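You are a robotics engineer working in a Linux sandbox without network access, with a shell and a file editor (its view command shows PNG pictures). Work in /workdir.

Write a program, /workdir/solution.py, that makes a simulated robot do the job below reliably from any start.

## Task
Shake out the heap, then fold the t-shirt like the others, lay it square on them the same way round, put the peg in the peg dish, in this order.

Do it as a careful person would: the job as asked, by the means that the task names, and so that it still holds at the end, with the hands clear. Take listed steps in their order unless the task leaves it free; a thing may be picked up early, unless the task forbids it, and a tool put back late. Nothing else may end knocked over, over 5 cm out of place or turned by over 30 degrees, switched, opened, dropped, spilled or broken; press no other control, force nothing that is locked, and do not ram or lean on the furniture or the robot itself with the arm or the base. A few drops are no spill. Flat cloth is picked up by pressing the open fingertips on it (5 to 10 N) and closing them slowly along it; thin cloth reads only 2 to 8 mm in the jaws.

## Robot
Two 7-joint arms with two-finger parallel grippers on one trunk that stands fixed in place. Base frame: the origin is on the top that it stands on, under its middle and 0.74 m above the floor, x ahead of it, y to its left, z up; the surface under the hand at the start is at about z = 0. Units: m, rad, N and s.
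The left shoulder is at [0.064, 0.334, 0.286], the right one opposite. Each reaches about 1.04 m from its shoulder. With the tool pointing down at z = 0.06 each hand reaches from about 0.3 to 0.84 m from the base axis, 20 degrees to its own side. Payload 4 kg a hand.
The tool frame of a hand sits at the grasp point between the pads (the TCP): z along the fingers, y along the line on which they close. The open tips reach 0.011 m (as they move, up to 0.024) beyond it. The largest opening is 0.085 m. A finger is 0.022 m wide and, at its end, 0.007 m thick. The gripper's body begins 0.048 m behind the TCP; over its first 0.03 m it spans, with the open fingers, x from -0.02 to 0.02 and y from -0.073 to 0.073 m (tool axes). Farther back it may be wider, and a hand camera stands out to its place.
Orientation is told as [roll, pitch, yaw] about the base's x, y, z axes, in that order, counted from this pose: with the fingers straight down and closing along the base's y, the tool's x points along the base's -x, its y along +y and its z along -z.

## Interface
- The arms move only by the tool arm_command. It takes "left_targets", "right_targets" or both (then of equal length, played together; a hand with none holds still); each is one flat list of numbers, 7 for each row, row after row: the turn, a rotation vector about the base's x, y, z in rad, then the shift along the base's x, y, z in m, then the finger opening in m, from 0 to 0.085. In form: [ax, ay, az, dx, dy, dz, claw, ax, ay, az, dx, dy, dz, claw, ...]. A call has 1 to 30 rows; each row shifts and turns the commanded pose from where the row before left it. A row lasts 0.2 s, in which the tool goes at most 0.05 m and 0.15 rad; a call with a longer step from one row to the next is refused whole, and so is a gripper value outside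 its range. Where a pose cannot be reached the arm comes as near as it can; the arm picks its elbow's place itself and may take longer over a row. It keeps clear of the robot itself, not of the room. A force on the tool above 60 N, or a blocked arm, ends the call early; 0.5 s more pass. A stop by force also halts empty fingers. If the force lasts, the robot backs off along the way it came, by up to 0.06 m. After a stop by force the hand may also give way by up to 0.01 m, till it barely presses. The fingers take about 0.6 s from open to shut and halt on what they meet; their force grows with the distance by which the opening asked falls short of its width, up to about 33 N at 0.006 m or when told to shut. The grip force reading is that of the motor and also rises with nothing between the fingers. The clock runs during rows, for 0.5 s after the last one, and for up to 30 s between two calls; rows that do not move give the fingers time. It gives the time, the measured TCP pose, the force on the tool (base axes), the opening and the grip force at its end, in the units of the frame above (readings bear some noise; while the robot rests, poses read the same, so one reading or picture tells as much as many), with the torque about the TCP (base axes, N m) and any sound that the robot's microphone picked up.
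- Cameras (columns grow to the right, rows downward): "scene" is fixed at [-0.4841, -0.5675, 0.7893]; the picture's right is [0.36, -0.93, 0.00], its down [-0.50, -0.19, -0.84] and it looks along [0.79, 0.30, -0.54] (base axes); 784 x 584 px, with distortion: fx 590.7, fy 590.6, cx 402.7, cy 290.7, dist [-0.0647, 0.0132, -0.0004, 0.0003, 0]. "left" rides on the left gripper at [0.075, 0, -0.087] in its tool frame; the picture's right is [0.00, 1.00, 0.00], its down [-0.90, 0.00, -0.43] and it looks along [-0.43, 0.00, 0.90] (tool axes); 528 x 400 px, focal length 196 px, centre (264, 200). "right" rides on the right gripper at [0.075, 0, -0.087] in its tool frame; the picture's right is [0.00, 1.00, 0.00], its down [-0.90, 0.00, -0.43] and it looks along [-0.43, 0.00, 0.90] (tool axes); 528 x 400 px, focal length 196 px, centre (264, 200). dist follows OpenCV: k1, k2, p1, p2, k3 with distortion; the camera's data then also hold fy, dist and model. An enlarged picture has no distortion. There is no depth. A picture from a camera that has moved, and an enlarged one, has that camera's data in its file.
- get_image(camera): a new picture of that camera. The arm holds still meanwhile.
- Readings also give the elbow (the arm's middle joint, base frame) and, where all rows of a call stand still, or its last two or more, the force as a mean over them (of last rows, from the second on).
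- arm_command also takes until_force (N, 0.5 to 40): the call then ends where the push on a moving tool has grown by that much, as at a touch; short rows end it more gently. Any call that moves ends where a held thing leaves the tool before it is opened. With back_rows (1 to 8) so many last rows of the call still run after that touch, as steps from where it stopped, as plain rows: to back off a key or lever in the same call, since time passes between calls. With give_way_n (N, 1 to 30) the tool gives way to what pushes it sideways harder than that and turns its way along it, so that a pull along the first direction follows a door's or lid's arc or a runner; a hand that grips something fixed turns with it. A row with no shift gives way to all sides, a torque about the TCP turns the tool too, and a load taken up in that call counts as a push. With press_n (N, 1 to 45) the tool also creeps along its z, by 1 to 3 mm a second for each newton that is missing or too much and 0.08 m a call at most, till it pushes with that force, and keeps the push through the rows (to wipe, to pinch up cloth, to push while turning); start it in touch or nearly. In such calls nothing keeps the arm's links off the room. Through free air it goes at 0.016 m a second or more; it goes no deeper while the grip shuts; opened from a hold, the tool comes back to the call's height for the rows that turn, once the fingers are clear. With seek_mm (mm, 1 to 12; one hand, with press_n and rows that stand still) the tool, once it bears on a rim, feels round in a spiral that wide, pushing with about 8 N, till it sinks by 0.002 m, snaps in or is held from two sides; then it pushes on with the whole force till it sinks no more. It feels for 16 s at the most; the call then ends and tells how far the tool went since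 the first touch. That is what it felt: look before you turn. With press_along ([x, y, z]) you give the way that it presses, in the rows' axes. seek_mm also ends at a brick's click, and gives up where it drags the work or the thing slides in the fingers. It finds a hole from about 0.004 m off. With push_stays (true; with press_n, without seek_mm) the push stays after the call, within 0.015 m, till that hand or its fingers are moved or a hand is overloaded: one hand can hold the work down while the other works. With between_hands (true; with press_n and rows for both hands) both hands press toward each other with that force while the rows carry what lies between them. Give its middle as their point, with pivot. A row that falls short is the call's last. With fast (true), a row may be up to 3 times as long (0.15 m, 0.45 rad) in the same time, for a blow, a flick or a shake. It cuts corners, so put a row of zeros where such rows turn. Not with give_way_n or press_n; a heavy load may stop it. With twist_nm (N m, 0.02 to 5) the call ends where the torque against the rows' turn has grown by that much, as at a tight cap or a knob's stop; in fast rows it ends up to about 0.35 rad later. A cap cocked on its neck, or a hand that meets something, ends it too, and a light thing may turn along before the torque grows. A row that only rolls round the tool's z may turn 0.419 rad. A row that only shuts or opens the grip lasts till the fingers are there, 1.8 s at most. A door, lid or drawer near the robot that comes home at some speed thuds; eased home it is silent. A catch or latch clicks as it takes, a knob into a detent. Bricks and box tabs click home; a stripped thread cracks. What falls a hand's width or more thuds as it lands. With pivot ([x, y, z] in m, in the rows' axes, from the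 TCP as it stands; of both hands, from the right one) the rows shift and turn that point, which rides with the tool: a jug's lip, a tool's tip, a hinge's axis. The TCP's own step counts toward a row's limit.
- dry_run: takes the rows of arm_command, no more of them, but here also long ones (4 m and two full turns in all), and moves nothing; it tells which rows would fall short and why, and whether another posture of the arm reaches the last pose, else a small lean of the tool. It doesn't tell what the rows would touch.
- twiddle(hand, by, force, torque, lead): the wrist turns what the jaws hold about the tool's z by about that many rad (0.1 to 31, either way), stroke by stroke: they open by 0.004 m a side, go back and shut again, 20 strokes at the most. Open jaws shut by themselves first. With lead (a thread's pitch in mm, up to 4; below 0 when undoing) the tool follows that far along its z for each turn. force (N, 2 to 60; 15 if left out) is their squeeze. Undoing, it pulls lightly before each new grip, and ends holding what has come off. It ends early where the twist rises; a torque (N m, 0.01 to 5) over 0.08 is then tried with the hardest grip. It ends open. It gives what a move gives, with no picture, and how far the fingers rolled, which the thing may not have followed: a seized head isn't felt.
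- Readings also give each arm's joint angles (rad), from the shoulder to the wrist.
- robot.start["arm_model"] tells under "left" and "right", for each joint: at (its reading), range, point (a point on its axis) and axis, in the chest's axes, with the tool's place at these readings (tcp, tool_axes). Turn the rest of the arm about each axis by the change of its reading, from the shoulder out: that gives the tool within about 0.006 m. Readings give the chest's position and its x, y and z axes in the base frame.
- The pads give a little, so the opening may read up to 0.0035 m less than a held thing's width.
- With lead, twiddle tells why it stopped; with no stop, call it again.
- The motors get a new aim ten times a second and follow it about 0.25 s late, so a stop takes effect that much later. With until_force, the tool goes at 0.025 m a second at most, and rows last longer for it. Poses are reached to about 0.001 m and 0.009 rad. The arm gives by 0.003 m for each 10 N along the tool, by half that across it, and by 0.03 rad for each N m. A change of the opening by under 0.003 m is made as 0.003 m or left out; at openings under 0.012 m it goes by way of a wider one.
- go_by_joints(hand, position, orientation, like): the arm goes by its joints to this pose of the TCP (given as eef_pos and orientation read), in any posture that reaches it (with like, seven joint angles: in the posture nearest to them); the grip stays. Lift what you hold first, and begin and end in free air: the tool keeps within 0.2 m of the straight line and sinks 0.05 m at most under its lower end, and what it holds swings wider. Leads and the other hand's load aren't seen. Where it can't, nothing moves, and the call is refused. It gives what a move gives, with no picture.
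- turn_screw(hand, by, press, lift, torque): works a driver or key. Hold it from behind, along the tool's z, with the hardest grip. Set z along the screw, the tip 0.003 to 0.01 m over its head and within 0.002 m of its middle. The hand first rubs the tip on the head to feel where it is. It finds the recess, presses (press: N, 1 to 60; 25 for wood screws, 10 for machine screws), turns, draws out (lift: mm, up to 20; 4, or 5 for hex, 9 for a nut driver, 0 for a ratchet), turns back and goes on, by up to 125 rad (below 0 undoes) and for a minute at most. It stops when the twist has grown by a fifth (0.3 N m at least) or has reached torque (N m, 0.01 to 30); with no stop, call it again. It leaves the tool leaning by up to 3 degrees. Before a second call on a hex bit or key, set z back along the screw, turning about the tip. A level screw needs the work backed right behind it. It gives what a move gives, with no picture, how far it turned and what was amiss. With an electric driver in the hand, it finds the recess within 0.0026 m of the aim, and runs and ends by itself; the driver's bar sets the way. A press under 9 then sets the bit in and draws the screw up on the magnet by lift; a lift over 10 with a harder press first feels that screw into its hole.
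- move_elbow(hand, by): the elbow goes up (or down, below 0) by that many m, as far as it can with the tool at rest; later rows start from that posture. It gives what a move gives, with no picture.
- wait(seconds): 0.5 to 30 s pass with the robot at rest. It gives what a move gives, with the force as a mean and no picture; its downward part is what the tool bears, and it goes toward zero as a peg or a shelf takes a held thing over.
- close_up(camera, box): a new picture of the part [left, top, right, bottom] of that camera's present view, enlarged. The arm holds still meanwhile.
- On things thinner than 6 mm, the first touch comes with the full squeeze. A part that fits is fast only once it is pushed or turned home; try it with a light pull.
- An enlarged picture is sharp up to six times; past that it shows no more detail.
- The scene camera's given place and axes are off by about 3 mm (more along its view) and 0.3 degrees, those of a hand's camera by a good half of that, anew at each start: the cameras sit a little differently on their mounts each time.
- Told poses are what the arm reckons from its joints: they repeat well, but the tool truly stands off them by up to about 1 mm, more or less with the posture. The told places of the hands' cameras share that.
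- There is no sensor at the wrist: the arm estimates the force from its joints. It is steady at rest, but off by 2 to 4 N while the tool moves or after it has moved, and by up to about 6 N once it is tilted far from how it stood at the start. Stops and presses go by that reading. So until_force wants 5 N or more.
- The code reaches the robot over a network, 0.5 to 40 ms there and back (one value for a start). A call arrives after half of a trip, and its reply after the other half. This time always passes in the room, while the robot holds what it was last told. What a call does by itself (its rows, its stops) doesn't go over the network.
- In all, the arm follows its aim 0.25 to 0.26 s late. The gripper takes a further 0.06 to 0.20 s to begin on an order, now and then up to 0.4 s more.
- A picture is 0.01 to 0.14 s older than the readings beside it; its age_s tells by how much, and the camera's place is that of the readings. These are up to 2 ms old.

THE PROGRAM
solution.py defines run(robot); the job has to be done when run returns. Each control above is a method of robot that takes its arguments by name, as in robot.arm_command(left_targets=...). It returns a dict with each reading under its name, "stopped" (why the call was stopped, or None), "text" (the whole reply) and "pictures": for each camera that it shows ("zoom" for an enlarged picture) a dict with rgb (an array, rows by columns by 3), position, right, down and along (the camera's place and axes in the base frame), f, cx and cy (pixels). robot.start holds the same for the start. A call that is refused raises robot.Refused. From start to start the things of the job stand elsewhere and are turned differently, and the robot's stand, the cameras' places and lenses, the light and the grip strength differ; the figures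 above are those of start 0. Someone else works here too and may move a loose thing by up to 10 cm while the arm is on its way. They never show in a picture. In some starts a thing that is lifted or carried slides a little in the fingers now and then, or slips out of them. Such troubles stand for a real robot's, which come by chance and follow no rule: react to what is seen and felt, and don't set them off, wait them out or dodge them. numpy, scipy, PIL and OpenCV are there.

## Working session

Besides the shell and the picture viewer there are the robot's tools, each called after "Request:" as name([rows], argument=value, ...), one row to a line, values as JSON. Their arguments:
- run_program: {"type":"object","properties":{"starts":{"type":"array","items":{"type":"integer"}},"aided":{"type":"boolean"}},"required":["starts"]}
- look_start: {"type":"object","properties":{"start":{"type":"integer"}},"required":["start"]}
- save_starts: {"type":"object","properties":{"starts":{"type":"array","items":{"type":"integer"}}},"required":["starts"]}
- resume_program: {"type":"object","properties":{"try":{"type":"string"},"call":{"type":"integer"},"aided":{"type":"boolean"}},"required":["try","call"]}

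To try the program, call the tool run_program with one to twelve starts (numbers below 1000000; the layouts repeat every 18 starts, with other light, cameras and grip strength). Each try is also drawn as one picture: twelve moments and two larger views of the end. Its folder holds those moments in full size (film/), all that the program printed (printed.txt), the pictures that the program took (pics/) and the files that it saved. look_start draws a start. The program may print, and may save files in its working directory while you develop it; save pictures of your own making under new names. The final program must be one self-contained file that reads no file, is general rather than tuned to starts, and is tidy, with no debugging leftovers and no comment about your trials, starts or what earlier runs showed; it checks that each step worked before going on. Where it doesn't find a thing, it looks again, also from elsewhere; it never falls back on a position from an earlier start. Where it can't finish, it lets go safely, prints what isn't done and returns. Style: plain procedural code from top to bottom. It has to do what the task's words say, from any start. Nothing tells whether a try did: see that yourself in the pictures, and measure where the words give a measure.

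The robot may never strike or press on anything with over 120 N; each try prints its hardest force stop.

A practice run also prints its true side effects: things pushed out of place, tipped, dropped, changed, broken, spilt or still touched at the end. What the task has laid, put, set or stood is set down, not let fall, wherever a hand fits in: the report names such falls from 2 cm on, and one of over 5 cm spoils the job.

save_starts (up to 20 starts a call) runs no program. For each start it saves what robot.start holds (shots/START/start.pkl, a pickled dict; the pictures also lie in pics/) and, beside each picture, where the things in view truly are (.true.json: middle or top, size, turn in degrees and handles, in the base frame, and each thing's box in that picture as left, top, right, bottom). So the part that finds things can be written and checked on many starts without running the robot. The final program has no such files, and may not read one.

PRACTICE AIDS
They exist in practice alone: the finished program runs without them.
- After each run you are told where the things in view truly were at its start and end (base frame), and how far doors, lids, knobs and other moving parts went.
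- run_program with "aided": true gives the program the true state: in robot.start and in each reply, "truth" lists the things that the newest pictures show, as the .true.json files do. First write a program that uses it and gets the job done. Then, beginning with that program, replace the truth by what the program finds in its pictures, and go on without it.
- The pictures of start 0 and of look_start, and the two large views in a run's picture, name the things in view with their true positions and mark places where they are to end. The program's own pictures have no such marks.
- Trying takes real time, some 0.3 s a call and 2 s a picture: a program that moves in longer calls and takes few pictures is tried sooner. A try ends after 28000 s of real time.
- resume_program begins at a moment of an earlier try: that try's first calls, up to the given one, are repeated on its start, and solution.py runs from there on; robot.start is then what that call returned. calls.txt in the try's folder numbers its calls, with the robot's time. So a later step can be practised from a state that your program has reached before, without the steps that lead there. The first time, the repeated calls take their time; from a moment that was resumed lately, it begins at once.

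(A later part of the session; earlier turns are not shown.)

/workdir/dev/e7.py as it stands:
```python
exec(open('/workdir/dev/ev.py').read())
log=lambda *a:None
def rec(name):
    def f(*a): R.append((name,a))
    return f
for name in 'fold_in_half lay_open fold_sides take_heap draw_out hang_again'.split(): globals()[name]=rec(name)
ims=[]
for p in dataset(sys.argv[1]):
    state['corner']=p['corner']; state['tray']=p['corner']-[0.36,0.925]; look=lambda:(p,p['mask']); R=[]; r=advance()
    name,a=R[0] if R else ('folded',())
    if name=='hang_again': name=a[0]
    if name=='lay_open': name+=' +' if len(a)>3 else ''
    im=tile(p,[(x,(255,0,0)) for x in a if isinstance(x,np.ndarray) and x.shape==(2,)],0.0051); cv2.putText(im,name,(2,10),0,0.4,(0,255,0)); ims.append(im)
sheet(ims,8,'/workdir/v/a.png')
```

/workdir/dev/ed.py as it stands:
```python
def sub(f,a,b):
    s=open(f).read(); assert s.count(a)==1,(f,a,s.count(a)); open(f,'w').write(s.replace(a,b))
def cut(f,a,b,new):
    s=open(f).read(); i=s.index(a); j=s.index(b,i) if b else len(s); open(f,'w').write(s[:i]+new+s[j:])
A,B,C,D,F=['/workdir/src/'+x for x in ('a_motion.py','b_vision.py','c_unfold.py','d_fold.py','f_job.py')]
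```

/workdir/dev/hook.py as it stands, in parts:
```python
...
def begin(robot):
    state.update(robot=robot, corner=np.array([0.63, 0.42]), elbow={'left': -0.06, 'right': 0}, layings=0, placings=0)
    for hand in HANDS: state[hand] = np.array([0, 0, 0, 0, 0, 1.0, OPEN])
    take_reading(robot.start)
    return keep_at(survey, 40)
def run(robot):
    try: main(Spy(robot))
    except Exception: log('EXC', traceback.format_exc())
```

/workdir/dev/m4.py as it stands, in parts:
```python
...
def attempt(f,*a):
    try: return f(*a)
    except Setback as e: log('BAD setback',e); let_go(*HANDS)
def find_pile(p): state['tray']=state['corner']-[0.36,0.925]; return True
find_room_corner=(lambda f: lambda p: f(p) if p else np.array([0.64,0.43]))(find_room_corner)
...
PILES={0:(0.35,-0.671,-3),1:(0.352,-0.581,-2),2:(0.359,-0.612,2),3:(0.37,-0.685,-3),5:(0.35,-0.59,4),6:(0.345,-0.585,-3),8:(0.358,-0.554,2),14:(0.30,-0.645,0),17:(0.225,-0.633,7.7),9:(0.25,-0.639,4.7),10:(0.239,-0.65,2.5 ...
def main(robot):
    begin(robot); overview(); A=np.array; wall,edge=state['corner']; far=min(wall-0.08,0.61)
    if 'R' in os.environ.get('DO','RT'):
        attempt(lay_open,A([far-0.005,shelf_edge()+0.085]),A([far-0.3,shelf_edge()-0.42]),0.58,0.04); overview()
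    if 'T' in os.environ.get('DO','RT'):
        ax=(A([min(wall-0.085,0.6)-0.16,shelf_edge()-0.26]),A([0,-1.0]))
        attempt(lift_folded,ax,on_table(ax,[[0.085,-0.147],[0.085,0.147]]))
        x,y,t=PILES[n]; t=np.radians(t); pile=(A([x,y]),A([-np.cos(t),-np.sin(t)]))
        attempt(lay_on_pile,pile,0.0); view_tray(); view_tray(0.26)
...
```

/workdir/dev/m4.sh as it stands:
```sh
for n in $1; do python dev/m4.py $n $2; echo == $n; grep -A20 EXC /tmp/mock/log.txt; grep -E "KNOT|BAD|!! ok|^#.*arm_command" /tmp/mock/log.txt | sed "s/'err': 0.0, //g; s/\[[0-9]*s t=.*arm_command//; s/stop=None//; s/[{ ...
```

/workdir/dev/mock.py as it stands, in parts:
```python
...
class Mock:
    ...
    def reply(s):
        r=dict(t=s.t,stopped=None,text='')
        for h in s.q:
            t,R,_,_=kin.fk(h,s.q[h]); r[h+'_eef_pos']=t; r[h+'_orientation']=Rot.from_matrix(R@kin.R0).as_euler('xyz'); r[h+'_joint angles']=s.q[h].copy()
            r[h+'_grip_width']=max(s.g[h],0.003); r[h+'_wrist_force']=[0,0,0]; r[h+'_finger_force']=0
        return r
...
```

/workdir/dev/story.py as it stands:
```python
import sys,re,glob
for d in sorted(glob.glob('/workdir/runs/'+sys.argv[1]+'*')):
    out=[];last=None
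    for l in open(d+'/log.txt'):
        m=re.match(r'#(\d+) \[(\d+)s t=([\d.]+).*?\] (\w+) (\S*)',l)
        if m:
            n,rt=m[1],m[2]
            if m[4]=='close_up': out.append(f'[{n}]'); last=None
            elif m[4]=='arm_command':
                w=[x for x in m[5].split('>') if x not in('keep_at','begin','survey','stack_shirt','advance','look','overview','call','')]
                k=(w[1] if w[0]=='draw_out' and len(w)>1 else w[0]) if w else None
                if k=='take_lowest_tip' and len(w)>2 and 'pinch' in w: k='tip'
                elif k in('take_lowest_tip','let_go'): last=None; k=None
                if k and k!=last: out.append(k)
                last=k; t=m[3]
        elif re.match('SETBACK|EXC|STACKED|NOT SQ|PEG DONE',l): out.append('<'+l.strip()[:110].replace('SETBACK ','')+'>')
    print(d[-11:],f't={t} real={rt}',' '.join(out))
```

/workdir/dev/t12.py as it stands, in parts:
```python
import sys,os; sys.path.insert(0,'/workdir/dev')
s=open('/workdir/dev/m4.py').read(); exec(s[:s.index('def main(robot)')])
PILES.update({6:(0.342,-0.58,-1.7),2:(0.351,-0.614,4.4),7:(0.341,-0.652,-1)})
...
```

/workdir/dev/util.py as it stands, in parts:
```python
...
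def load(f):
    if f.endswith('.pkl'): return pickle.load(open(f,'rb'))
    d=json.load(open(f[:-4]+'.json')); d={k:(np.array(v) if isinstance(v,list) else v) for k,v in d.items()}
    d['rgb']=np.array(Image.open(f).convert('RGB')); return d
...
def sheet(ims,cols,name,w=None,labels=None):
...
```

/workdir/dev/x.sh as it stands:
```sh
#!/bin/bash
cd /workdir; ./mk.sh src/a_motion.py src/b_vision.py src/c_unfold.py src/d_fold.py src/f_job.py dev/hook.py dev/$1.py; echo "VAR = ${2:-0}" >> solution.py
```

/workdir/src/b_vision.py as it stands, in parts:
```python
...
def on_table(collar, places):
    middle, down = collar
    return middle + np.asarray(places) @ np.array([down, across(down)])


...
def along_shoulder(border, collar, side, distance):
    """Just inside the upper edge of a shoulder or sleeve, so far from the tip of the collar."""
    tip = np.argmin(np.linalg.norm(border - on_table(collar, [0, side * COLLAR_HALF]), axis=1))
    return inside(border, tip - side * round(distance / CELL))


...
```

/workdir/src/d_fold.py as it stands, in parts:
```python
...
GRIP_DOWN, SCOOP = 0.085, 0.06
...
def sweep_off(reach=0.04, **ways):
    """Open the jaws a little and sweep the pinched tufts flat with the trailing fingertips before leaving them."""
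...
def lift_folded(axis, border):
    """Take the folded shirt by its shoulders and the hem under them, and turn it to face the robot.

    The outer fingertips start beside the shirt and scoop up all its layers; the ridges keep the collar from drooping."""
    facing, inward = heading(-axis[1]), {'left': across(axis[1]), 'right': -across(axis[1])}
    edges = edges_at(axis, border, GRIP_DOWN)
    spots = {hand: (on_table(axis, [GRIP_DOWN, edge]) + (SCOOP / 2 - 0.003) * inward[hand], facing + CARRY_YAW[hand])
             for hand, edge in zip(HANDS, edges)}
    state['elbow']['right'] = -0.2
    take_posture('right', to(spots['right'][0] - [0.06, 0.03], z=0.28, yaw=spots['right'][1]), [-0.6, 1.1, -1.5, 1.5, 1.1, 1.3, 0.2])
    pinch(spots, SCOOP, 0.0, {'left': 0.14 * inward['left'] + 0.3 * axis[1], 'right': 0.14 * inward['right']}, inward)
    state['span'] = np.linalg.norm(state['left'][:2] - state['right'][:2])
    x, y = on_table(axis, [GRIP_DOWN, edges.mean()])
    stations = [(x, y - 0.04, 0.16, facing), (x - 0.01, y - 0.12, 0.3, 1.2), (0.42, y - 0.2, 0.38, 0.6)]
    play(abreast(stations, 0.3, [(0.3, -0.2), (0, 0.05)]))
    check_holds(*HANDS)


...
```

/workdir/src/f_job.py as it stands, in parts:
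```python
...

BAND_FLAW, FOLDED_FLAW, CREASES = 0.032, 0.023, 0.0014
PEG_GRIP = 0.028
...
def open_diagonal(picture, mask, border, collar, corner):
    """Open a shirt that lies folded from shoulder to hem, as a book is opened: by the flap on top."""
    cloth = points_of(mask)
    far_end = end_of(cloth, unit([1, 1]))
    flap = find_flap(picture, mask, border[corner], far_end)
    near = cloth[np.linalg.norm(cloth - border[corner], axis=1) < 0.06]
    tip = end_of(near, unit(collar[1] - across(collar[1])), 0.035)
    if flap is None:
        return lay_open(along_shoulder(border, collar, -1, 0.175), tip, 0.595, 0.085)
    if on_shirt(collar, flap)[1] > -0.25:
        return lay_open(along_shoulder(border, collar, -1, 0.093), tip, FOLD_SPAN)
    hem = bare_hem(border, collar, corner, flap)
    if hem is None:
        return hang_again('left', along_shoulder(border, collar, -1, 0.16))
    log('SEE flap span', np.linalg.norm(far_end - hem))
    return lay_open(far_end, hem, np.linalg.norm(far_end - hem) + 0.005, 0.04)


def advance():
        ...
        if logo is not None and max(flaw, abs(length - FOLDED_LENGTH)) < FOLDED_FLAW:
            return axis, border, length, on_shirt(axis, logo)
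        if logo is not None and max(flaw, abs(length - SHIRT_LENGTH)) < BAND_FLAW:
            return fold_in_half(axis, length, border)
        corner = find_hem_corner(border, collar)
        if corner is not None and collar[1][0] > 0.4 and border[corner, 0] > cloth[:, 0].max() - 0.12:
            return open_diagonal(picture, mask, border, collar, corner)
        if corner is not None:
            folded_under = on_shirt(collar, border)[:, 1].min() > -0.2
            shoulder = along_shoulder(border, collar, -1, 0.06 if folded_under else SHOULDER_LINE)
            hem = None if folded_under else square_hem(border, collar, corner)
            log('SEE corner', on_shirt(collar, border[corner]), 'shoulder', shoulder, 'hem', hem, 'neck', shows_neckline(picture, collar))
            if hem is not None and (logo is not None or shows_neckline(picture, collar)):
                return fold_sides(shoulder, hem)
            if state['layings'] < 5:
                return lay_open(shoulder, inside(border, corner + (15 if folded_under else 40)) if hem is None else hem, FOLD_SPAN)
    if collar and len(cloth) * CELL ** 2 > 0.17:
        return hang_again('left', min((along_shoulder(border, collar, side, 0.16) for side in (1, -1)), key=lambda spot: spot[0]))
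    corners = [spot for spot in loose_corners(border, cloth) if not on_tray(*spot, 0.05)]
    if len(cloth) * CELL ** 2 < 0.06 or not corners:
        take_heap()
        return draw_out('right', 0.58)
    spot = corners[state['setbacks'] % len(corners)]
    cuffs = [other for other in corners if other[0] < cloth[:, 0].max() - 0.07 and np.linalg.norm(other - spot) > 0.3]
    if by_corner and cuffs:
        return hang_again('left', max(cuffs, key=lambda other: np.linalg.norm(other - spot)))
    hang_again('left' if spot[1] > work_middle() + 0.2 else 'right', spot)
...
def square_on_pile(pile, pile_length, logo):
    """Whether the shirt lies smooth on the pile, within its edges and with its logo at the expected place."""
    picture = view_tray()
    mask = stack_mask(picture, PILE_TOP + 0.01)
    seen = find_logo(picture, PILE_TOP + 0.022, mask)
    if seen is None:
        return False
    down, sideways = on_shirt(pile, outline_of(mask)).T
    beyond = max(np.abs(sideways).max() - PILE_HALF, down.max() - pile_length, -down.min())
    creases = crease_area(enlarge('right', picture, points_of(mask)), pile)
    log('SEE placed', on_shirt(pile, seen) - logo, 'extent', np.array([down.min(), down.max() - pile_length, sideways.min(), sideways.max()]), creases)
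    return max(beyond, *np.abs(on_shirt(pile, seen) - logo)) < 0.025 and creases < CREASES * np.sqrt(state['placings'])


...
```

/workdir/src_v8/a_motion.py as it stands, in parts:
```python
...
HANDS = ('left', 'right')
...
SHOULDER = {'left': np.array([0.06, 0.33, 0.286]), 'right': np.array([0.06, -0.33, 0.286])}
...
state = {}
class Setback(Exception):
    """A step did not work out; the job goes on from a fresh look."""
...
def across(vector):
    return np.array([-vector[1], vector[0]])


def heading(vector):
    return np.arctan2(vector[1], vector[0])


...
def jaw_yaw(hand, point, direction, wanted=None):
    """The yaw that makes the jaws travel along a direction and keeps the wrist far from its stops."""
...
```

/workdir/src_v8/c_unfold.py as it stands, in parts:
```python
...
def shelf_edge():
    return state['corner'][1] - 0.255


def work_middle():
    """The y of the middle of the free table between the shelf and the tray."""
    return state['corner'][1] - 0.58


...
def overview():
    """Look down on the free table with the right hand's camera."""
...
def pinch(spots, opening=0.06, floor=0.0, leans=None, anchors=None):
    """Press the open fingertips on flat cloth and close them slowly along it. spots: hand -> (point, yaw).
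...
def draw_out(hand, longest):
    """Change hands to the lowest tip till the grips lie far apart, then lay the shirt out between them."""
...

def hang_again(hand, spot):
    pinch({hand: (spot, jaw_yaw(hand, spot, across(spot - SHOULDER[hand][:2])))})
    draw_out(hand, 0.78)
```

View /workdir/v/a.png

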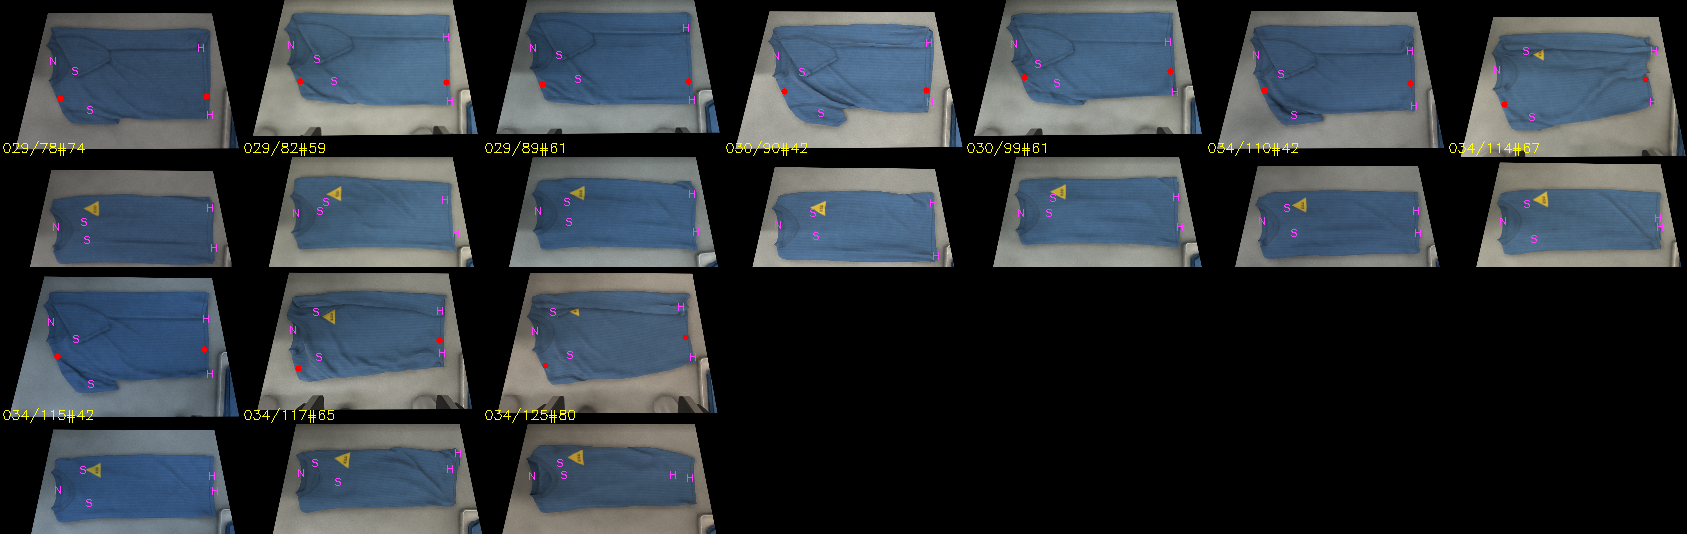

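```bash
cd /workdir && python - <<'E'
exec(open('dev/ed.py').read())
cut(C,"def hang_again",None,'''def hang_again(hand, spot, collar=None):
    """Lift the shirt by one spot and draw it out anew. A shoulder is taken so that its collar will not hang inward."""
    yaw = jaw_yaw(hand, spot, across(spot - SHOULDER[hand][:2]))
    if collar:
        astray = (heading(collar[0] - spot) + 1.4 - yaw + np.pi) % (2 * np.pi) - np.pi
        yaw += np.clip(astray - np.clip(astray, -0.25, 0.25), -1.9, 1.5)
    pinch({hand: (spot, yaw)})
    draw_out(hand, 0.78)
''')
sub(F,"hang_again('left', along_shoulder(border, collar, -1, 0.16))","hang_again('left', along_shoulder(border, collar, -1, 0.16), collar)")
sub(F,"""        return hang_again('left', min((along_shoulder(border, collar, side, 0.16) for side in (1, -1)), key=lambda spot: spot[0]))
""","""        shoulders = [along_shoulder(border, collar, side, 0.16) for side in (1, -1)]
        return hang_again('left', min(shoulders, key=lambda spot: spot[0]), collar)
""")
sub(F,"[:, 1].min() > -0.2\n","[:, 1].min() > -0.22\n")
sub(F,"0.032, 0.023, 0.0014","0.032, 0.023, 0.0012")
sub(F,"CREASES * np.sqrt(state['placings'])","CREASES * max(state['placings'] / 2, 1)")
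sub(D,"""    pinch(spots, SCOOP, 0.0, {'left': 0.14 * inward['left'] + 0.3 * axis[1], 'right': 0.14 * inward['right']}, inward)
""","""    pinch(spots, SCOOP, -0.0015, {'left': 0.14 * inward['left'] + 0.3 * axis[1], 'right': 0.14 * inward['right']}, inward)
    if min(state['reply'][hand + '_grip_width'] for hand in HANDS) < 0.005 and state['setbacks'] < 2:
        sweep_off(0.06, left=-inward['left'], right=-inward['right'])
        raise Setback('some layers of the shirt stayed out of the jaws')
""")
E
cat > dev/m9.py <<'E'
s=open('/workdir/dev/m4.py').read(); exec(s[:s.index('def main(robot)')])
def main(robot):
    global TIP
    begin(robot); overview(); A=np.array; wall,edge=state['corner']; m=work_middle()
    for spot,d in (([wall-0.5,m+0.02],[0.03,-0.2]),([wall-0.42,m-0.08],[0.12,-0.18]),([wall-0.45,m+0.1],[0.15,0.15]),([wall-0.4,m+0.25],[0.2,0.05])):
        TIP=A([0.5,m-0.15]); spot=A(spot); attempt(hang_again,'left',spot,(spot+d,None)); overview()
    ax=(A([min(wall-0.085,0.6)-0.16,shelf_edge()-0.26]),A([0,-1.0]))
    attempt(lift_folded,ax,on_table(ax,[[0.085,-0.147],[0.085,0.147]])); overview()
run(Mock(n,globals()))
E
sed 's/m4.py/m9.py/' dev/m4.sh > dev/m9.sh; sed -i 's/return True$/return True/' dev/m4.py; bash dev/m9.sh "0 1 9 17" xxx "BAD|==|EXC|Error|hang_again>pinch rows=[12]"; grep -A1 "hang_again>pinch" /tmp/mock/log.txt | grep " l " | cut -c1-150 | sed -n '1p;3p;5p;7p'
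```

```text
== 0
#6 attempt>hang_again>pinch rows=13 !! ok dt=3.1 arm=0.149 post=0.122 left room 0.083, j6 0.721, lim 0.277
#18 attempt>hang_again>pinch rows=14 !! ok dt=3.4 arm=0.135 post=0.081 left room 0.083, j6 0.601, lim 0.263
BAD setback some layers of the shirt stayed out of the jaws
== 1
#7 attempt>hang_again>pinch rows=13 !! ok dt=3.1 arm=0.147 post=0.131 left room 0.083, j6 0.514, lim 0.42
#19 attempt>hang_again>pinch rows=12 !! ok dt=3.1 arm=0.130 post=0.088 left room 0.046, j6 1.016, lim 0.455
BAD setback some layers of the shirt stayed out of the jaws
== 9
#7 attempt>hang_again>pinch rows=12 !! ok dt=2.9 arm=0.150 post=0.088 left room 0.087, j6 0.622, lim 0.269
#20 attempt>hang_again>pinch rows=12 !! ok dt=2.9 arm=0.144 post=0.088 left room 0.087, j6 0.466, lim 0.284
BAD setback some layers of the shirt stayed out of the jaws
== 17
#7 attempt>hang_again>pinch rows=12 !! ok dt=2.9 arm=0.150 post=0.092 left room 0.087, j6 0.635, lim 0.263
#20 attempt>hang_again>pinch rows=12 !! ok dt=2.9 arm=0.137 post=0.088 left room 0.087, j6 0.426, lim 0.279
BAD setback some layers of the shirt stayed out of the jaws
     l [ 0.14  -0.135  0.019] o=[0.05 0.01] F=[0, 0, 0] w=0.06 f=0 q=[ 1.65  0.79  0.33  1.77 -0.31  0.64  1.76]
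     l [ 0.22  -0.235  0.02 ] o=[-0.09 -0.07] F=[0, 0, 0] w=0.06 f=0 q=[ 1.4   0.95  0.31  1.37 -0.48  0.87  1.56]
     l [ 0.19  -0.055  0.019] o=[-0.03  0.07] F=[0, 0, 0] w=0.06 f=0 q=[ 1.65  0.79  0.62  1.94 -0.67  0.71  0.59]
     l [0.24  0.095 0.021] o=[-0.07  0.21] F=[0, 0, 0] w=0.06 f=0 q=[ 1.44  0.74  0.67  2.16 -0.59  0.66  0.9 ]
```

```bash
cd /workdir && sed -i 's/max(s.g\[h\],0.003)/max(s.g[h],0.006)/' dev/mock.py && sed -i '/drag_on_pile/d' dev/m3.py && DO=T bash dev/m4.sh "0 1 3 8 17 9 16 14" xxx "BAD|==|EXC|Error" | tr '\n' ' '; cp -r src src_v9; bash dev/x.sh main3
```

```text
== 0 == 1 == 3 == 8 == 17 == 9 == 16 == 14 
```

Request:
run_program(starts=[135,143,142,134,127,122], aided=true)

```text
start 135: the program ran to its end; ended at 348 s after 134 calls; force stops 0; side effects: none; picture: runs/035_start135/film.png
truly, at the start (base frame, m): blue work t-shirt middle [0.081, -0.165, 0.041], its own corners (two of the hem, then the upper outer ends) [[0.176, -0.153, 0.009], [0.073, -0.187, 0.001], [0.168, -0.058, 0.008], [0.156, -0.229, 0.001]], the middle of its top edge [-0.025, -0.131, 0.004], 12% lying open; peg middle [0.39, -0.601, 0.009], turned -71.0 degrees; peg dish top [0.388, -0.71, 0.004], turned -15.0 degrees; peg dish middle [0.388, -0.71, 0.015], turned -15.0 degrees; laundry tote middle [0.403, 0.364, 0.423], turned -90.0 degrees; folded work t-shirt middle [0.08, -0.652, 0.033], turned -89.0 degrees; folded work t-shirt middle [0.095, -0.649, 0.013], turned -91.0 degrees; shirt tray middle [0.085, -0.65, 0.013], turned -90.0 degrees
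truly, at the end (base frame, m): blue work t-shirt middle [0.47, -0.152, 0.011], its own corners (two of the hem, then the upper outer ends) [[0.545, 0.182, 0.006], [0.554, 0.204, 0.028], [0.341, -0.302, 0.011], [0.214, -0.277, 0.007]], the middle of its top edge [0.539, -0.469, 0.004], 44% lying open; peg middle [0.39, -0.601, 0.009], turned -71.0 degrees; peg dish top [0.388, -0.71, 0.004], turned -15.0 degrees; laundry tote middle [0.403, 0.364, 0.423], turned -90.0 degrees

start 143: the program ran to its end; ended at 253 s after 98 calls; force stops 0; side effects: none; picture: runs/035_start143/film.png
truly, at the start (base frame, m): blue work t-shirt middle [0.081, -0.165, 0.041], its own corners (two of the hem, then the upper outer ends) [[0.176, -0.153, 0.009], [0.073, -0.187, 0.001], [0.168, -0.058, 0.008], [0.156, -0.229, 0.001]], the middle of its top edge [-0.025, -0.131, 0.004], 12% lying open; peg middle [0.38, -0.56, 0.009], turned -111.0 degrees; peg dish top [0.41, -0.71, 0.004], turned -15.0 degrees; peg dish middle [0.41, -0.71, 0.015], turned -15.0 degrees; laundry tote middle [0.416, 0.355, 0.423], turned -92.0 degrees
truly, at the end (base frame, m): blue work t-shirt middle [0.428, -0.129, 0.036], its own corners (two of the hem, then the upper outer ends) [[0.542, -0.16, 0.006], [0.536, -0.097, 0.034], [0.458, -0.075, 0.036], [0.425, -0.111, 0.03]], the middle of its top edge [0.527, -0.074, 0.022], 12% lying open; peg middle [0.38, -0.56, 0.009], turned -111.0 degrees; peg dish top [0.41, -0.71, 0.004], turned -15.0 degrees; laundry tote middle [0.416, 0.355, 0.423], turned -92.0 degrees

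start 142: the program ran to its end; ended at 312 s after 119 calls; force stops 0; side effects: none; picture: runs/035_start142/film.png
truly, at the start (base frame, m): blue work t-shirt middle [0.081, -0.165, 0.041], its own corners (two of the hem, then the upper outer ends) [[0.176, -0.153, 0.009], [0.073, -0.187, 0.001], [0.168, -0.058, 0.008], [0.156, -0.229, 0.001]], the middle of its top edge [-0.025, -0.131, 0.004], 12% lying open; peg middle [0.36, -0.555, 0.009], turned -79.0 degrees; peg dish top [0.409, -0.684, 0.004], turned -151.0 degrees; laundry tote middle [0.405, 0.355, 0.423], turned -92.0 degrees; peg dish middle [0.409, -0.684, 0.015], turned -151.0 degrees
truly, at the end (base frame, m): blue work t-shirt middle [0.015, -0.651, 0.071], its own corners (two of the hem, then the upper outer ends) [[0.082, -0.649, 0.048], [0.11, -0.728, 0.051], [0.037, -0.654, 0.089], [-0.002, -0.69, 0.089]], the middle of its top edge [0.139, -0.7, 0.047], 19% lying open; peg middle [0.36, -0.555, 0.009], turned -79.0 degrees; peg dish top [0.409, -0.684, 0.004], turned -151.0 degrees; laundry tote middle [0.411, 0.359, 0.423], turned -91.0 degrees

start 134: the program ran to its end; ended at 292 s after 108 calls; force stops 0; side effects: none; picture: runs/035_start134/film.png
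truly, at the start (base frame, m): blue work t-shirt middle [0.181, -0.065, 0.041], its own corners (two of the hem, then the upper outer ends) [[0.276, -0.053, 0.009], [0.173, -0.087, 0.001], [0.268, 0.042, 0.008], [0.256, -0.129, 0.001]], the middle of its top edge [0.076, -0.031, 0.004], 12% lying open; peg middle [0.44, -0.496, 0.009], turned 38.0 degrees; peg dish top [0.493, -0.633, 0.004], turned -104.0 degrees; folded work t-shirt middle [0.173, -0.568, 0.033], turned -86.0 degrees; peg dish middle [0.493, -0.633, 0.015], turned -104.0 degrees; folded work t-shirt middle [0.186, -0.56, 0.013], turned -88.0 degrees; shirt tray middle [0.178, -0.565, 0.013], turned -87.0 degrees
truly, at the end (base frame, m): blue work t-shirt middle [0.562, -0.056, 0.011], its own corners (two of the hem, then the upper outer ends) [[0.56, -0.361, 0.007], [0.28, -0.033, 0.002], [0.639, 0.322, 0.001], [0.628, -0.36, 0.005]], the middle of its top edge [0.544, -0.011, 0.001], 45% lying open; peg middle [0.44, -0.496, 0.009], turned 38.0 degrees; peg dish top [0.493, -0.633, 0.004], turned -104.0 degrees

start 127: the program ran to its end; ended at 339 s after 126 calls; force stops 0; side effects: none; picture: runs/035_start127/film.png
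truly, at the start (base frame, m): blue work t-shirt middle [0.169, -0.035, 0.041], its own corners (two of the hem, then the upper outer ends) [[0.074, -0.047, 0.009], [0.177, -0.013, 0.001], [0.082, -0.142, 0.008], [0.095, 0.029, 0.001]], the middle of its top edge [0.274, -0.069, 0.004], 12% lying open; peg middle [0.437, -0.465, 0.009], turned -126.0 degrees; peg dish top [0.522, -0.579, 0.004], turned -96.0 degrees; peg dish middle [0.522, -0.579, 0.015], turned -96.0 degrees; folded work t-shirt middle [0.165, -0.577, 0.033], turned -91.0 degrees; folded work t-shirt middle [0.18, -0.575, 0.013], turned -92.0 degrees; shirt tray middle [0.171, -0.575, 0.013], turned -91.0 degrees
truly, at the end (base frame, m): blue work t-shirt middle [0.168, -0.571, 0.064], its own corners (two of the hem, then the upper outer ends) [[0.258, -0.545, 0.048], [0.291, -0.629, 0.051], [0.191, -0.529, 0.072], [0.175, -0.616, 0.08]], the middle of its top edge [0.327, -0.587, 0.045], 24% lying open; peg middle [0.437, -0.466, 0.009], turned -125.0 degrees; peg dish top [0.522, -0.579, 0.004], turned -96.0 degrees; folded work t-shirt middle [0.165, -0.577, 0.033], turned -91.0 degrees; folded work t-shirt middle [0.18, -0.575, 0.013], turned -92.0 degrees; shirt tray middle [0.171, -0.575, 0.013], turned -91.0 degrees

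start 122: the program ran to its end; ended at 262 s after 107 calls; force stops 0; side effects: none; picture: runs/035_start122/film.png
truly, at the start (base frame, m): blue work t-shirt middle [0.131, -0.165, 0.041], its own corners (two of the hem, then the upper outer ends) [[0.226, -0.153, 0.009], [0.123, -0.187, 0.001], [0.218, -0.058, 0.008], [0.206, -0.229, 0.001]], the middle of its top edge [0.026, -0.131, 0.004], 12% lying open; peg middle [0.371, -0.553, 0.009], turned 177.0 degrees; peg dish top [0.423, -0.708, 0.004], turned -90.0 degrees; peg dish middle [0.423, -0.708, 0.015], turned -90.0 degrees; laundry tote middle [0.473, 0.355, 0.423], turned -92.0 degrees; folded work t-shirt middle [0.117, -0.65, 0.033], turned -88.0 degrees; folded work t-shirt middle [0.131, -0.645, 0.013], turned -90.0 degrees; shirt tray middle [0.122, -0.648, 0.013], turned -89.0 degrees
truly, at the end (base frame, m): blue work t-shirt middle [0.111, -0.656, 0.057], its own corners (two of the hem, then the upper outer ends) [[0.241, -0.61, 0.045], [0.245, -0.717, 0.053], [0.166, -0.636, 0.052], [0.124, -0.671, 0.058]], the middle of its top edge [0.283, -0.661, 0.045], 28% lying open; peg middle [0.422, -0.71, 0.013], turned -180.0 degrees; peg dish top [0.423, -0.708, 0.004], turned -90.0 degrees; laundry tote middle [0.473, 0.355, 0.423], turned -92.0 degrees; peg dish middle [0.423, -0.708, 0.015], turned -90.0 degrees; folded work t-shirt middle [0.117, -0.65, 0.033], turned -88.0 degrees
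```

```bash
cd /workdir && python dev/story.py 035; grep -E "SEE (placed|END)" runs/035*/log.txt | cut -c6-200; python dev/e7.py '035*' | tail -3
```

```text
35_start122 t=261.5 real=4990 view_tray [7] take_heap tip tip lay_out [28] hang_again [42] open_diagonal [51] lay_open [60] fold_sides [70] fold_in_half [77] view_tray [82] lift_folded lay_on_pile square_on_pile [97] put_peg_away
35_start127 t=338.9 real=6072 view_tray [6] take_heap tip tip tip lay_out [32] hang_again [45] hang_again [58] open_diagonal [66] lay_open [74] lay_open [82] lay_open [90] fold_sides [99] fold_in_half [106] view_tray [111] lift_folded lay_on_pile square_on_pile [126] <NOT SQUARE> <NOT SQ TIME>
35_start134 t=292.1 real=5451 view_tray [6] take_heap tip tip lay_out [27] hang_again [40] open_diagonal [48] hang_again [61] open_diagonal [69] fold_sides <stopped in row 4 (right hand): the held thing left the tool; the commanded pose is now the measured on> put_down [76] <the spot to pinch lies too near the tray> [79] <the spot to pinch lies too near the tray> [82] hang_again [95] hang_again [108] <NOT SQ TIME>
35_start135 t=345.0 real=6076 view_tray [7] take_heap tip tip lay_out [28] hang_again [42] open_diagonal [51] hang_again [65] lay_open [73] fold_sides [83] fold_in_half [90] view_tray [95] lift_folded lay_on_pile square_on_pile [110] <NOT SQUARE> take_off_pile [134] <NOT SQ TIME>
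35_start142 t=300.5 real=5397 view_tray [7] take_heap tip tip lay_out [28] hang_again [42] hang_again [56] open_diagonal [65] lay_open [74] lay_open [83] fold_sides [92] fold_in_half [99] view_tray [104] lift_folded lay_on_pile <a hand fell short> put_down <a hand fell short> <NOT SQ TIME>
35_start143 t=245.2 real=5089 view_tray [6] take_heap tip tip lay_out [27] hang_again [41] open_diagonal [50] lay_open [59] fold_sides [69] fold_in_half [76] view_tray [81] lift_folded lay_on_pile <a hand fell short> put_down [98] <NOT SQ TIME>
035_start122/log.txt:SEE placed [-0.016  0.002] extent [-0.004 -0.008 -0.15   0.153] 4.9999999999999996e-06
035_start122/log.txt:SEE END The shirt lies folded on the pile and the peg is in its dish.
035_start127/log.txt:SEE placed [-0.007 -0.01 ] extent [-0.005 -0.006 -0.168  0.134] 0.00292
035_start135/log.txt:SEE placed [-0.018 -0.015] extent [-0.011 -0.008 -0.169  0.132] 0.0007419999999999999
```

View /workdir/v/a.png

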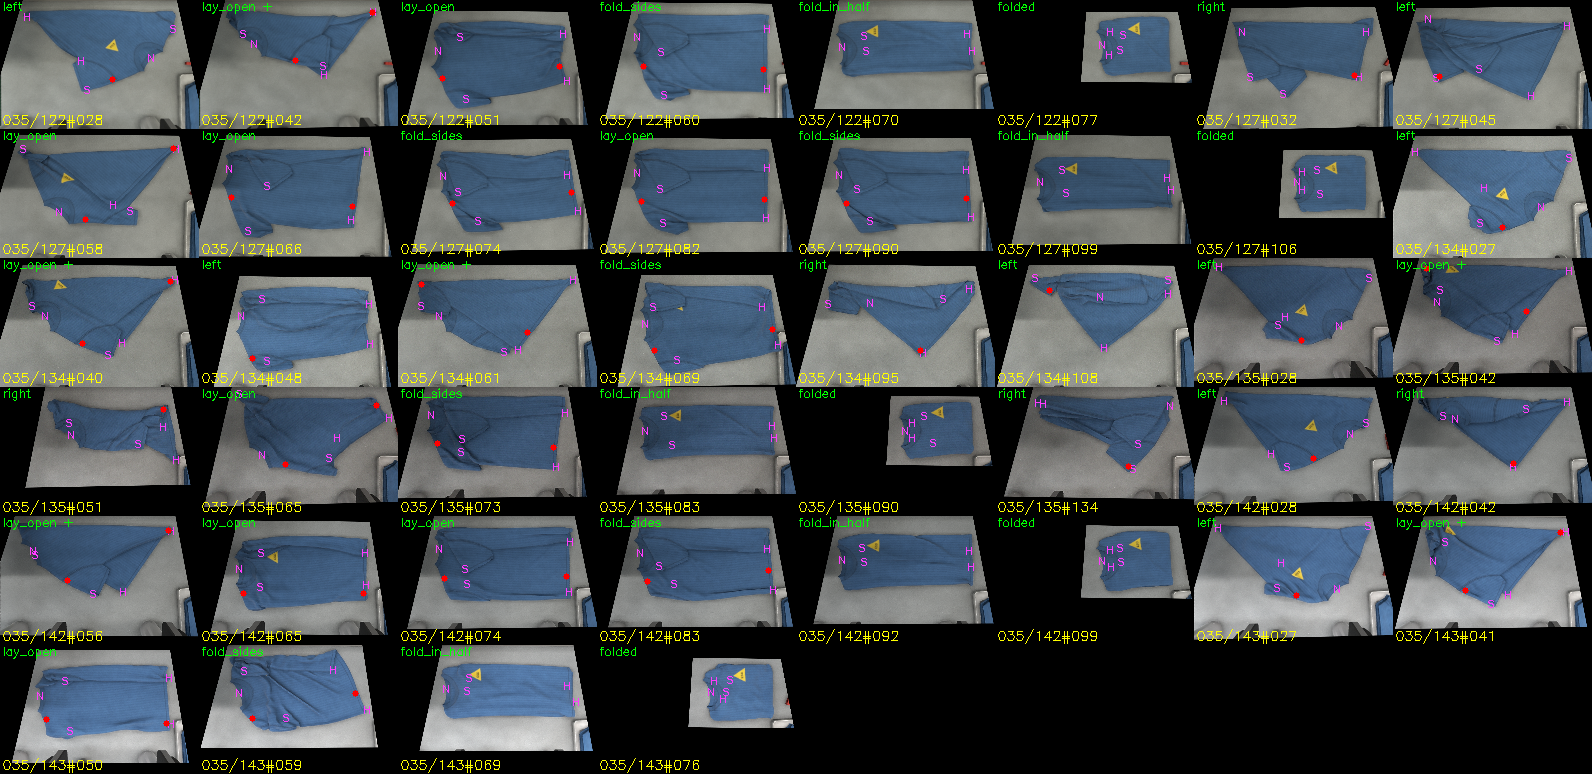

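```bash
cd /workdir && for r in 035_start142 035_start143 035_start135 035_start127; do echo == $r; grep PILE runs/$r/log.txt; grep -A3 -E "lift_folded|lay_on_pile|put_down" runs/$r/log.txt | grep -v -E "^--|get_image|T \{|^SEE|close_up|view_tray|overview" | sed -E 's/\[[0-9]+s t=([0-9.]+) cpu=([0-9.]+)\] [a-z_]+ [a-z_>]*(lift_folded|lay_on_pile|put_down)/t=\1 \3 /; s/stop=None//; s/f=[0-9.]+//; s/ +/ /g' | awk '/^#/{printf "\n%s",$0; next}{printf " |%s",$0}' | tail -n +4 | head -8 | cut -c1-420; echo; done
python - <<'P'
import sys; sys.path.insert(0,'/workdir/dev'); from util import *
ims=[];nm=[]
for s in (122,127,135,142,143):
    R=f'/workdir/runs/035_start{s}'
    fs=sorted(glob.glob(R+'/q*.jpg')+glob.glob(R+'/p*square*z.pkl'),key=lambda f:os.path.basename(f)[1:4])[1:]
    ims+=[np.array(Image.open(f))[150:584,210:784] if f.endswith('jpg') else load(f)['rgb'] for f in fs]; nm+=[str(s)+os.path.basename(f)[:-4] for f in fs]
sheet(ims,4,'/workdir/v/a.png',470,nm)
P
```

```text
== 035_start142
PILE (array([ 0.24 , -0.635]), array([-0.994, -0.11 ])) 0.35978590184154224
#107 t=284.9 lift_folded >pinch rows=9  | l [ 0.308 -0.194 0.033] o=[ 0.15 -0.19] F=[0.8, 3.9, 13.2] w=0.0085 q=[ 1.39 0.83 0.38 1.65 -0.45 0.5 0.7 ]  | r [ 0.497 -0.176 0.031] o=[-0.05 -0.68] F=[-1.5, 0.3, 9.6] w=0.0085 q=[ 0.28 1.27 -0.87 1.31 1.15 1.77 0.31]
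#108 t=287.5 lift_folded rows=10  | l [ 0.356 -0.298 0.369] o=[ 0.4 -0.31] F=[2.0, 0.3, 0.5] w=0.0078 q=[ 1.44 0.64 0.43 0.93 -0.01 1.15 1.37]  | r [ 0.471 -0.466 0.376] o=[0.02 0.05] F=[-1.3, 2.4, -0.1] w=0.0067 q=[-1.09 0.64 -1.47 1.28 0.6 1.71 0.39]
#110 t=290.5 lay_on_pile rows=10  | l [ 0.027 -0.548 0.381] o=[-0.69 -0.7 ] F=[0.7, 0.7, -0.2] w=0.0078 q=[ 1.11 1.2 -0.88 0.59 -0.53 0.8 1.87]  | r [ 0.026 -0.747 0.399] o=[ 0.2 -0.23] F=[-1.1, 0.4, -0.4] w=0.0063 q=[-2.7 0.82 -1.98 1.48 0.78 1.62 1. ]
#112 t=293.0 lay_on_pile rows=10  | l [ 0.033 -0.547 0.217] o=[-0.71 -0.67] F=[2.7, -3.0, -6.8] w=0.0078 q=[ 1.08 1.43 -0.94 0.62 -0.51 0.78 2.28]  | r [ 0.04 -0.749 0.159] o=[ 0.19 -0.1 ] F=[-2.3, 4.9, 3.6] w=0.0067 q=[-2.58 1.1 -1.64 1.88 1.06 1.28 0.82] | !! left hand out of reach, approached as far as the arm can row 9 (row 9: the arm would meet the other arm; short by 0.1 m and 0.017 rad)
#114 t=294.5 put_down >let_go rows=6  | l [ 0.034 -0.547 0.246] o=[-0.71 -0.66] F=[0.6, 1.9, 0.0] w=0.0503 q=[ 1.08 1.39 -0.94 0.62 -0.51 0.79 2.26] | !! left hand out of reach, approached as far as the arm can row 5 (row 5: the arm would meet the other arm; short by 0.023 m and 0.0 rad)
#115 t=296.2 put_down >let_go rows=6  | r [ 0.03 -0.745 0.212] o=[ 0.19 -0.1 ] F=[-1.0, -0.3, -0.3] w=0.0503 q=[-2.62 1.03 -1.72 1.81 0.95 1.37 0.89] |SETBACK a hand fell short 

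== 035_start143
PILE (array([ 0.24 , -0.633]), array([-0.996, -0.085])) 0.35264978118685325
#84 t=218.8 lift_folded >pinch rows=9  | l [ 0.312 -0.213 0.032] o=[ 0.15 -0.2 ] F=[1.3, 5.1, 6.8] w=0.0084 q=[ 1.52 0.91 0.6 1.59 -0.76 0.61 0.97]  | r [ 0.5 -0.207 0.031] o=[-0.08 -0.72] F=[0.2, 2.5, 11.6] w=0.0084 q=[ 0.27 1.25 -0.78 1.32 1.11 1.75 0.3 ]
#85 t=222.2 lift_folded rows=10  | l [ 0.355 -0.325 0.372] o=[ 0.39 -0.32] F=[0.8, 1.2, -1.4] w=0.0076 q=[ 1.52 0.74 0.71 0.8 -0.28 1.22 1.47]  | r [ 0.471 -0.488 0.375] o=[0.03 0.04] F=[-0.7, 1.4, -0.7] w=0.008 q=[-1.11 0.6 -1.35 1.26 0.55 1.67 0.5 ]
#87 t=226.1 lay_on_pile rows=10  | l [ 0.037 -0.542 0.381] o=[-0.71 -0.68] F=[-5.6, 1.0, -4.1] w=0.0076 q=[ 1.18 1.14 -0.39 0.58 -1.11 0.97 2. ]  | r [ 0.03 -0.741 0.399] o=[ 0.21 -0.21] F=[0.7, 1.4, 0.1] w=0.008 q=[-2.76 0.69 -1.84 1.47 0.61 1.53 1.13]
#89 t=231.7 lay_on_pile rows=8  | l [ 0.043 -0.542 0.231] o=[-0.72 -0.66] F=[-3.1, -6.1, -11.3] w=0.0076 q=[ 1.14 1.34 -0.49 0.64 -1.08 0.93 2.47]  | r [ 0.042 -0.739 0.16 ] o=[ 0.21 -0.08] F=[-2.0, 6.9, 5.7] w=0.008 q=[-2.07 0.42 -0.37 1.92 -0.11 0.78 1.89] | !! left hand out of reach, approached as far as the arm can row 7 (row 7: the arm would meet the other arm; short by 0.11 m and 0.035 rad)
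#91 t=233.6 put_down >let_go rows=6  | l [ 0.077 -0.508 0.263] o=[-0.73 -0.66] F=[-3.7, 1.4, -3.1] w=0.0502 q=[ 1.05 1.24 -0.48 0.79 -1.12 0.97 2.55]
#92 t=240.6 put_down rows=17  | l [0.19 0.06 0.38] o=[-0.77 -0.26] F=[-2.3, 1.5, -1.0] w=0.0851 q=[ 0.7 0.31 0.31 1.69 -0.69 1.92 0.55]  | r [ 0.478 -0.154 0.045] o=[-0.23 0.38] F=[-2.4, -0.8, 12.7] w=0.0076 q=[-2.54 -1.02 -2.22 1.67 -1.11 1.41 0.85]
#93 t=243.1 put_down >let_go rows=6  | r [ 0.491 -0.173 0.088] o=[-0.22 0.37] F=[1.6, 0.6, -1.7] w=0.0502 q=[-2.56 -0.96 -2.17 1.62 -1.04 1.48 0.81] | l [0.19 0.059 0.38 ] o=[-0.42 0.21] F=[0.2, 0.9, 0.5] w=0.0851 q=[ 1.04 0.27 0.18 1.43 -0.24 1.9 0.26] 

== 035_start135
PILE (array([ 0.254, -0.646]), array([-1.   , -0.029])) 0.3553977623368575
#98 t=267.5 lift_folded >pinch rows=9  | l [ 0.329 -0.201 0.032] o=[ 0.15 -0.22] F=[-1.0, -0.1, 8.8] w=0.0087 q=[ 1.36 0.85 0.39 1.62 -0.54 0.49 0.83]  | r [ 0.502 -0.184 0.031] o=[-0.05 -0.74] F=[-0.3, 2.2, 7.4] w=0.0075 q=[ 0.33 1.27 -0.77 1.27 1.12 1.78 0.34]
#99 t=270.2 lift_folded rows=10  | l [ 0.361 -0.312 0.371] o=[ 0.4 -0.32] F=[0.4, -1.1, -2.4] w=0.0081 q=[ 1.45 0.67 0.48 0.87 -0.07 1.16 1.39]  | r [ 0.467 -0.468 0.376] o=[0.01 0.05] F=[0.0, 0.2, -1.7] w=0.0072 q=[-1.08 0.58 -1.35 1.27 0.52 1.68 0.47]
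#101 t=273.2 lay_on_pile rows=11  | l [ 0.044 -0.548 0.381] o=[-0.67 -0.72] F=[-0.6, -1.0, -1.6] w=0.0081 q=[ 1.12 1.16 -0.68 0.6 -0.76 0.83 1.99]  | r [ 0.026 -0.733 0.399] o=[ 0.21 -0.24] F=[-1.0, 1.0, -0.6] w=0.0072 q=[-2.85 0.65 -1.84 1.52 0.56 1.47 1.12]
#103 t=276.0 lay_on_pile rows=10  | l [ 0.098 -0.548 0.113] o=[-0.65 -0.7 ] F=[-1.5, -2.6, 0.1] w=0.0081 q=[ 1.07 1.54 -0.74 0.53 -0.68 0.83 2.58]  | r [ 0.087 -0.736 0.129] o=[ 0.28 -0.07] F=[-1.9, 0.2, -0.1] w=0.0072 q=[-2.52 0.95 -1.37 1.95 0.86 0.94 0.85]
#105 t=278.4 lay_on_pile rows=4  | l [ 0.181 -0.546 0.077] o=[-0.28 -0.67] F=[0.4, -0.6, 2.3] w=0.0081 q=[ 1.19 1.32 -0.3 0.61 -0.41 0.65 2.21]  | r [ 0.172 -0.736 0.086] o=[0.13 0.02] F=[-3.7, 0.6, 2.4] w=0.0072 q=[-2.1 0.94 -1.18 1.89 0.91 0.96 0.59]
#107 t=281.3 lay_on_pile >sweep_off rows=8  | l [ 0.179 -0.486 0.127] o=[-0.39 -0.61] F=[-0.2, 0.3, 0.3] w=0.0299 q=[ 1.08 1.17 -0.36 0.82 -0.48 0.75 2.26]  | r [ 0.173 -0.762 0.135] o=[0.13 0.01] F=[0.5, -0.6, -0.6] w=0.0299 q=[-2.11 0.91 -1.25 1.76 0.83 1.1 0.67]

== 035_start127
PILE (array([ 0.34 , -0.578]), array([-1., -0.])) 0.35600000000000004
#114 t=322.9 lift_folded >pinch rows=9  | l [ 0.369 -0.07 0.031] o=[ 0.15 -0.08] F=[0.5, 1.8, 8.2] w=0.0081 q=[0.98 0.74 0.04 1.82 0.11 0.44 0.49]  | r [ 0.557 -0.061 0.034] o=[-0.14 0.04] F=[-1.5, -1.6, 13.9] w=0.0078 q=[ 0.02 1.2 -1. 1.23 0.84 1.25 0.62]
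#115 t=325.8 lift_folded rows=10  | l [ 0.357 -0.178 0.372] o=[ 0.39 -0.25] F=[1.4, -1.2, -2.0] w=0.0078 q=[ 1.1 0.37 -0.12 1.3 0.36 1.09 1.2 ]  | r [ 0.471 -0.343 0.372] o=[-0.05 0.05] F=[-0.8, -0.4, -1.9] w=0.007 q=[-0.75 0.48 -1.15 1.3 0.37 1.66 0.29]
#117 t=328.9 lay_on_pile rows=10  | l [ 0.143 -0.469 0.384] o=[-0.7 -0.63] F=[-0.9, -3.1, -1.4] w=0.0078 q=[ 0.91 1.16 -0.99 0.56 -0.27 1.1 1.96]  | r [ 0.121 -0.678 0.398] o=[0.32 0.25] F=[-0.9, -0.3, -2.4] w=0.0067 q=[-2.36 0.49 -1.19 1.31 0.06 1.76 1.22]
#119 t=332.1 lay_on_pile rows=8  | l [ 0.204 -0.47 0.115] o=[-0.68 -0.6 ] F=[-1.4, -2.0, -0.3] w=0.007 q=[ 0.88 1.52 -0.96 0.48 -0.2 1.09 2.32]  | r [ 0.179 -0.677 0.127] o=[0.41 0.23] F=[-3.1, -0.4, -0.3] w=0.0067 q=[-2.17 0.76 -0.91 1.89 0.15 0.9 1.28]
#121 t=333.5 lay_on_pile rows=3  | l [ 0.269 -0.472 0.083] o=[-0.26 -0.52] F=[0.0, -1.8, 0.5] w=0.007 q=[ 1.01 1.31 -0.59 0.57 0.08 0.92 2.04]  | r [ 0.255 -0.676 0.085] o=[0.24 0.16] F=[-2.7, 0.3, 2.5] w=0.0067 q=[-1.76 0.72 -0.73 1.92 0.26 0.72 0.98]
#123 t=335.8 lay_on_pile >sweep_off rows=8  | l [ 0.27 -0.411 0.132] o=[-0.26 -0.49] F=[2.4, -1.6, -1.2] w=0.03 q=[ 0.91 1.12 -0.61 0.86 0.08 0.88 2.01]  | r [ 0.255 -0.703 0.134] o=[0.27 0.13] F=[-1.9, -2.0, -0.1] w=0.03 q=[-1.83 0.66 -0.79 1.82 0.2 0.84 1.04]
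```

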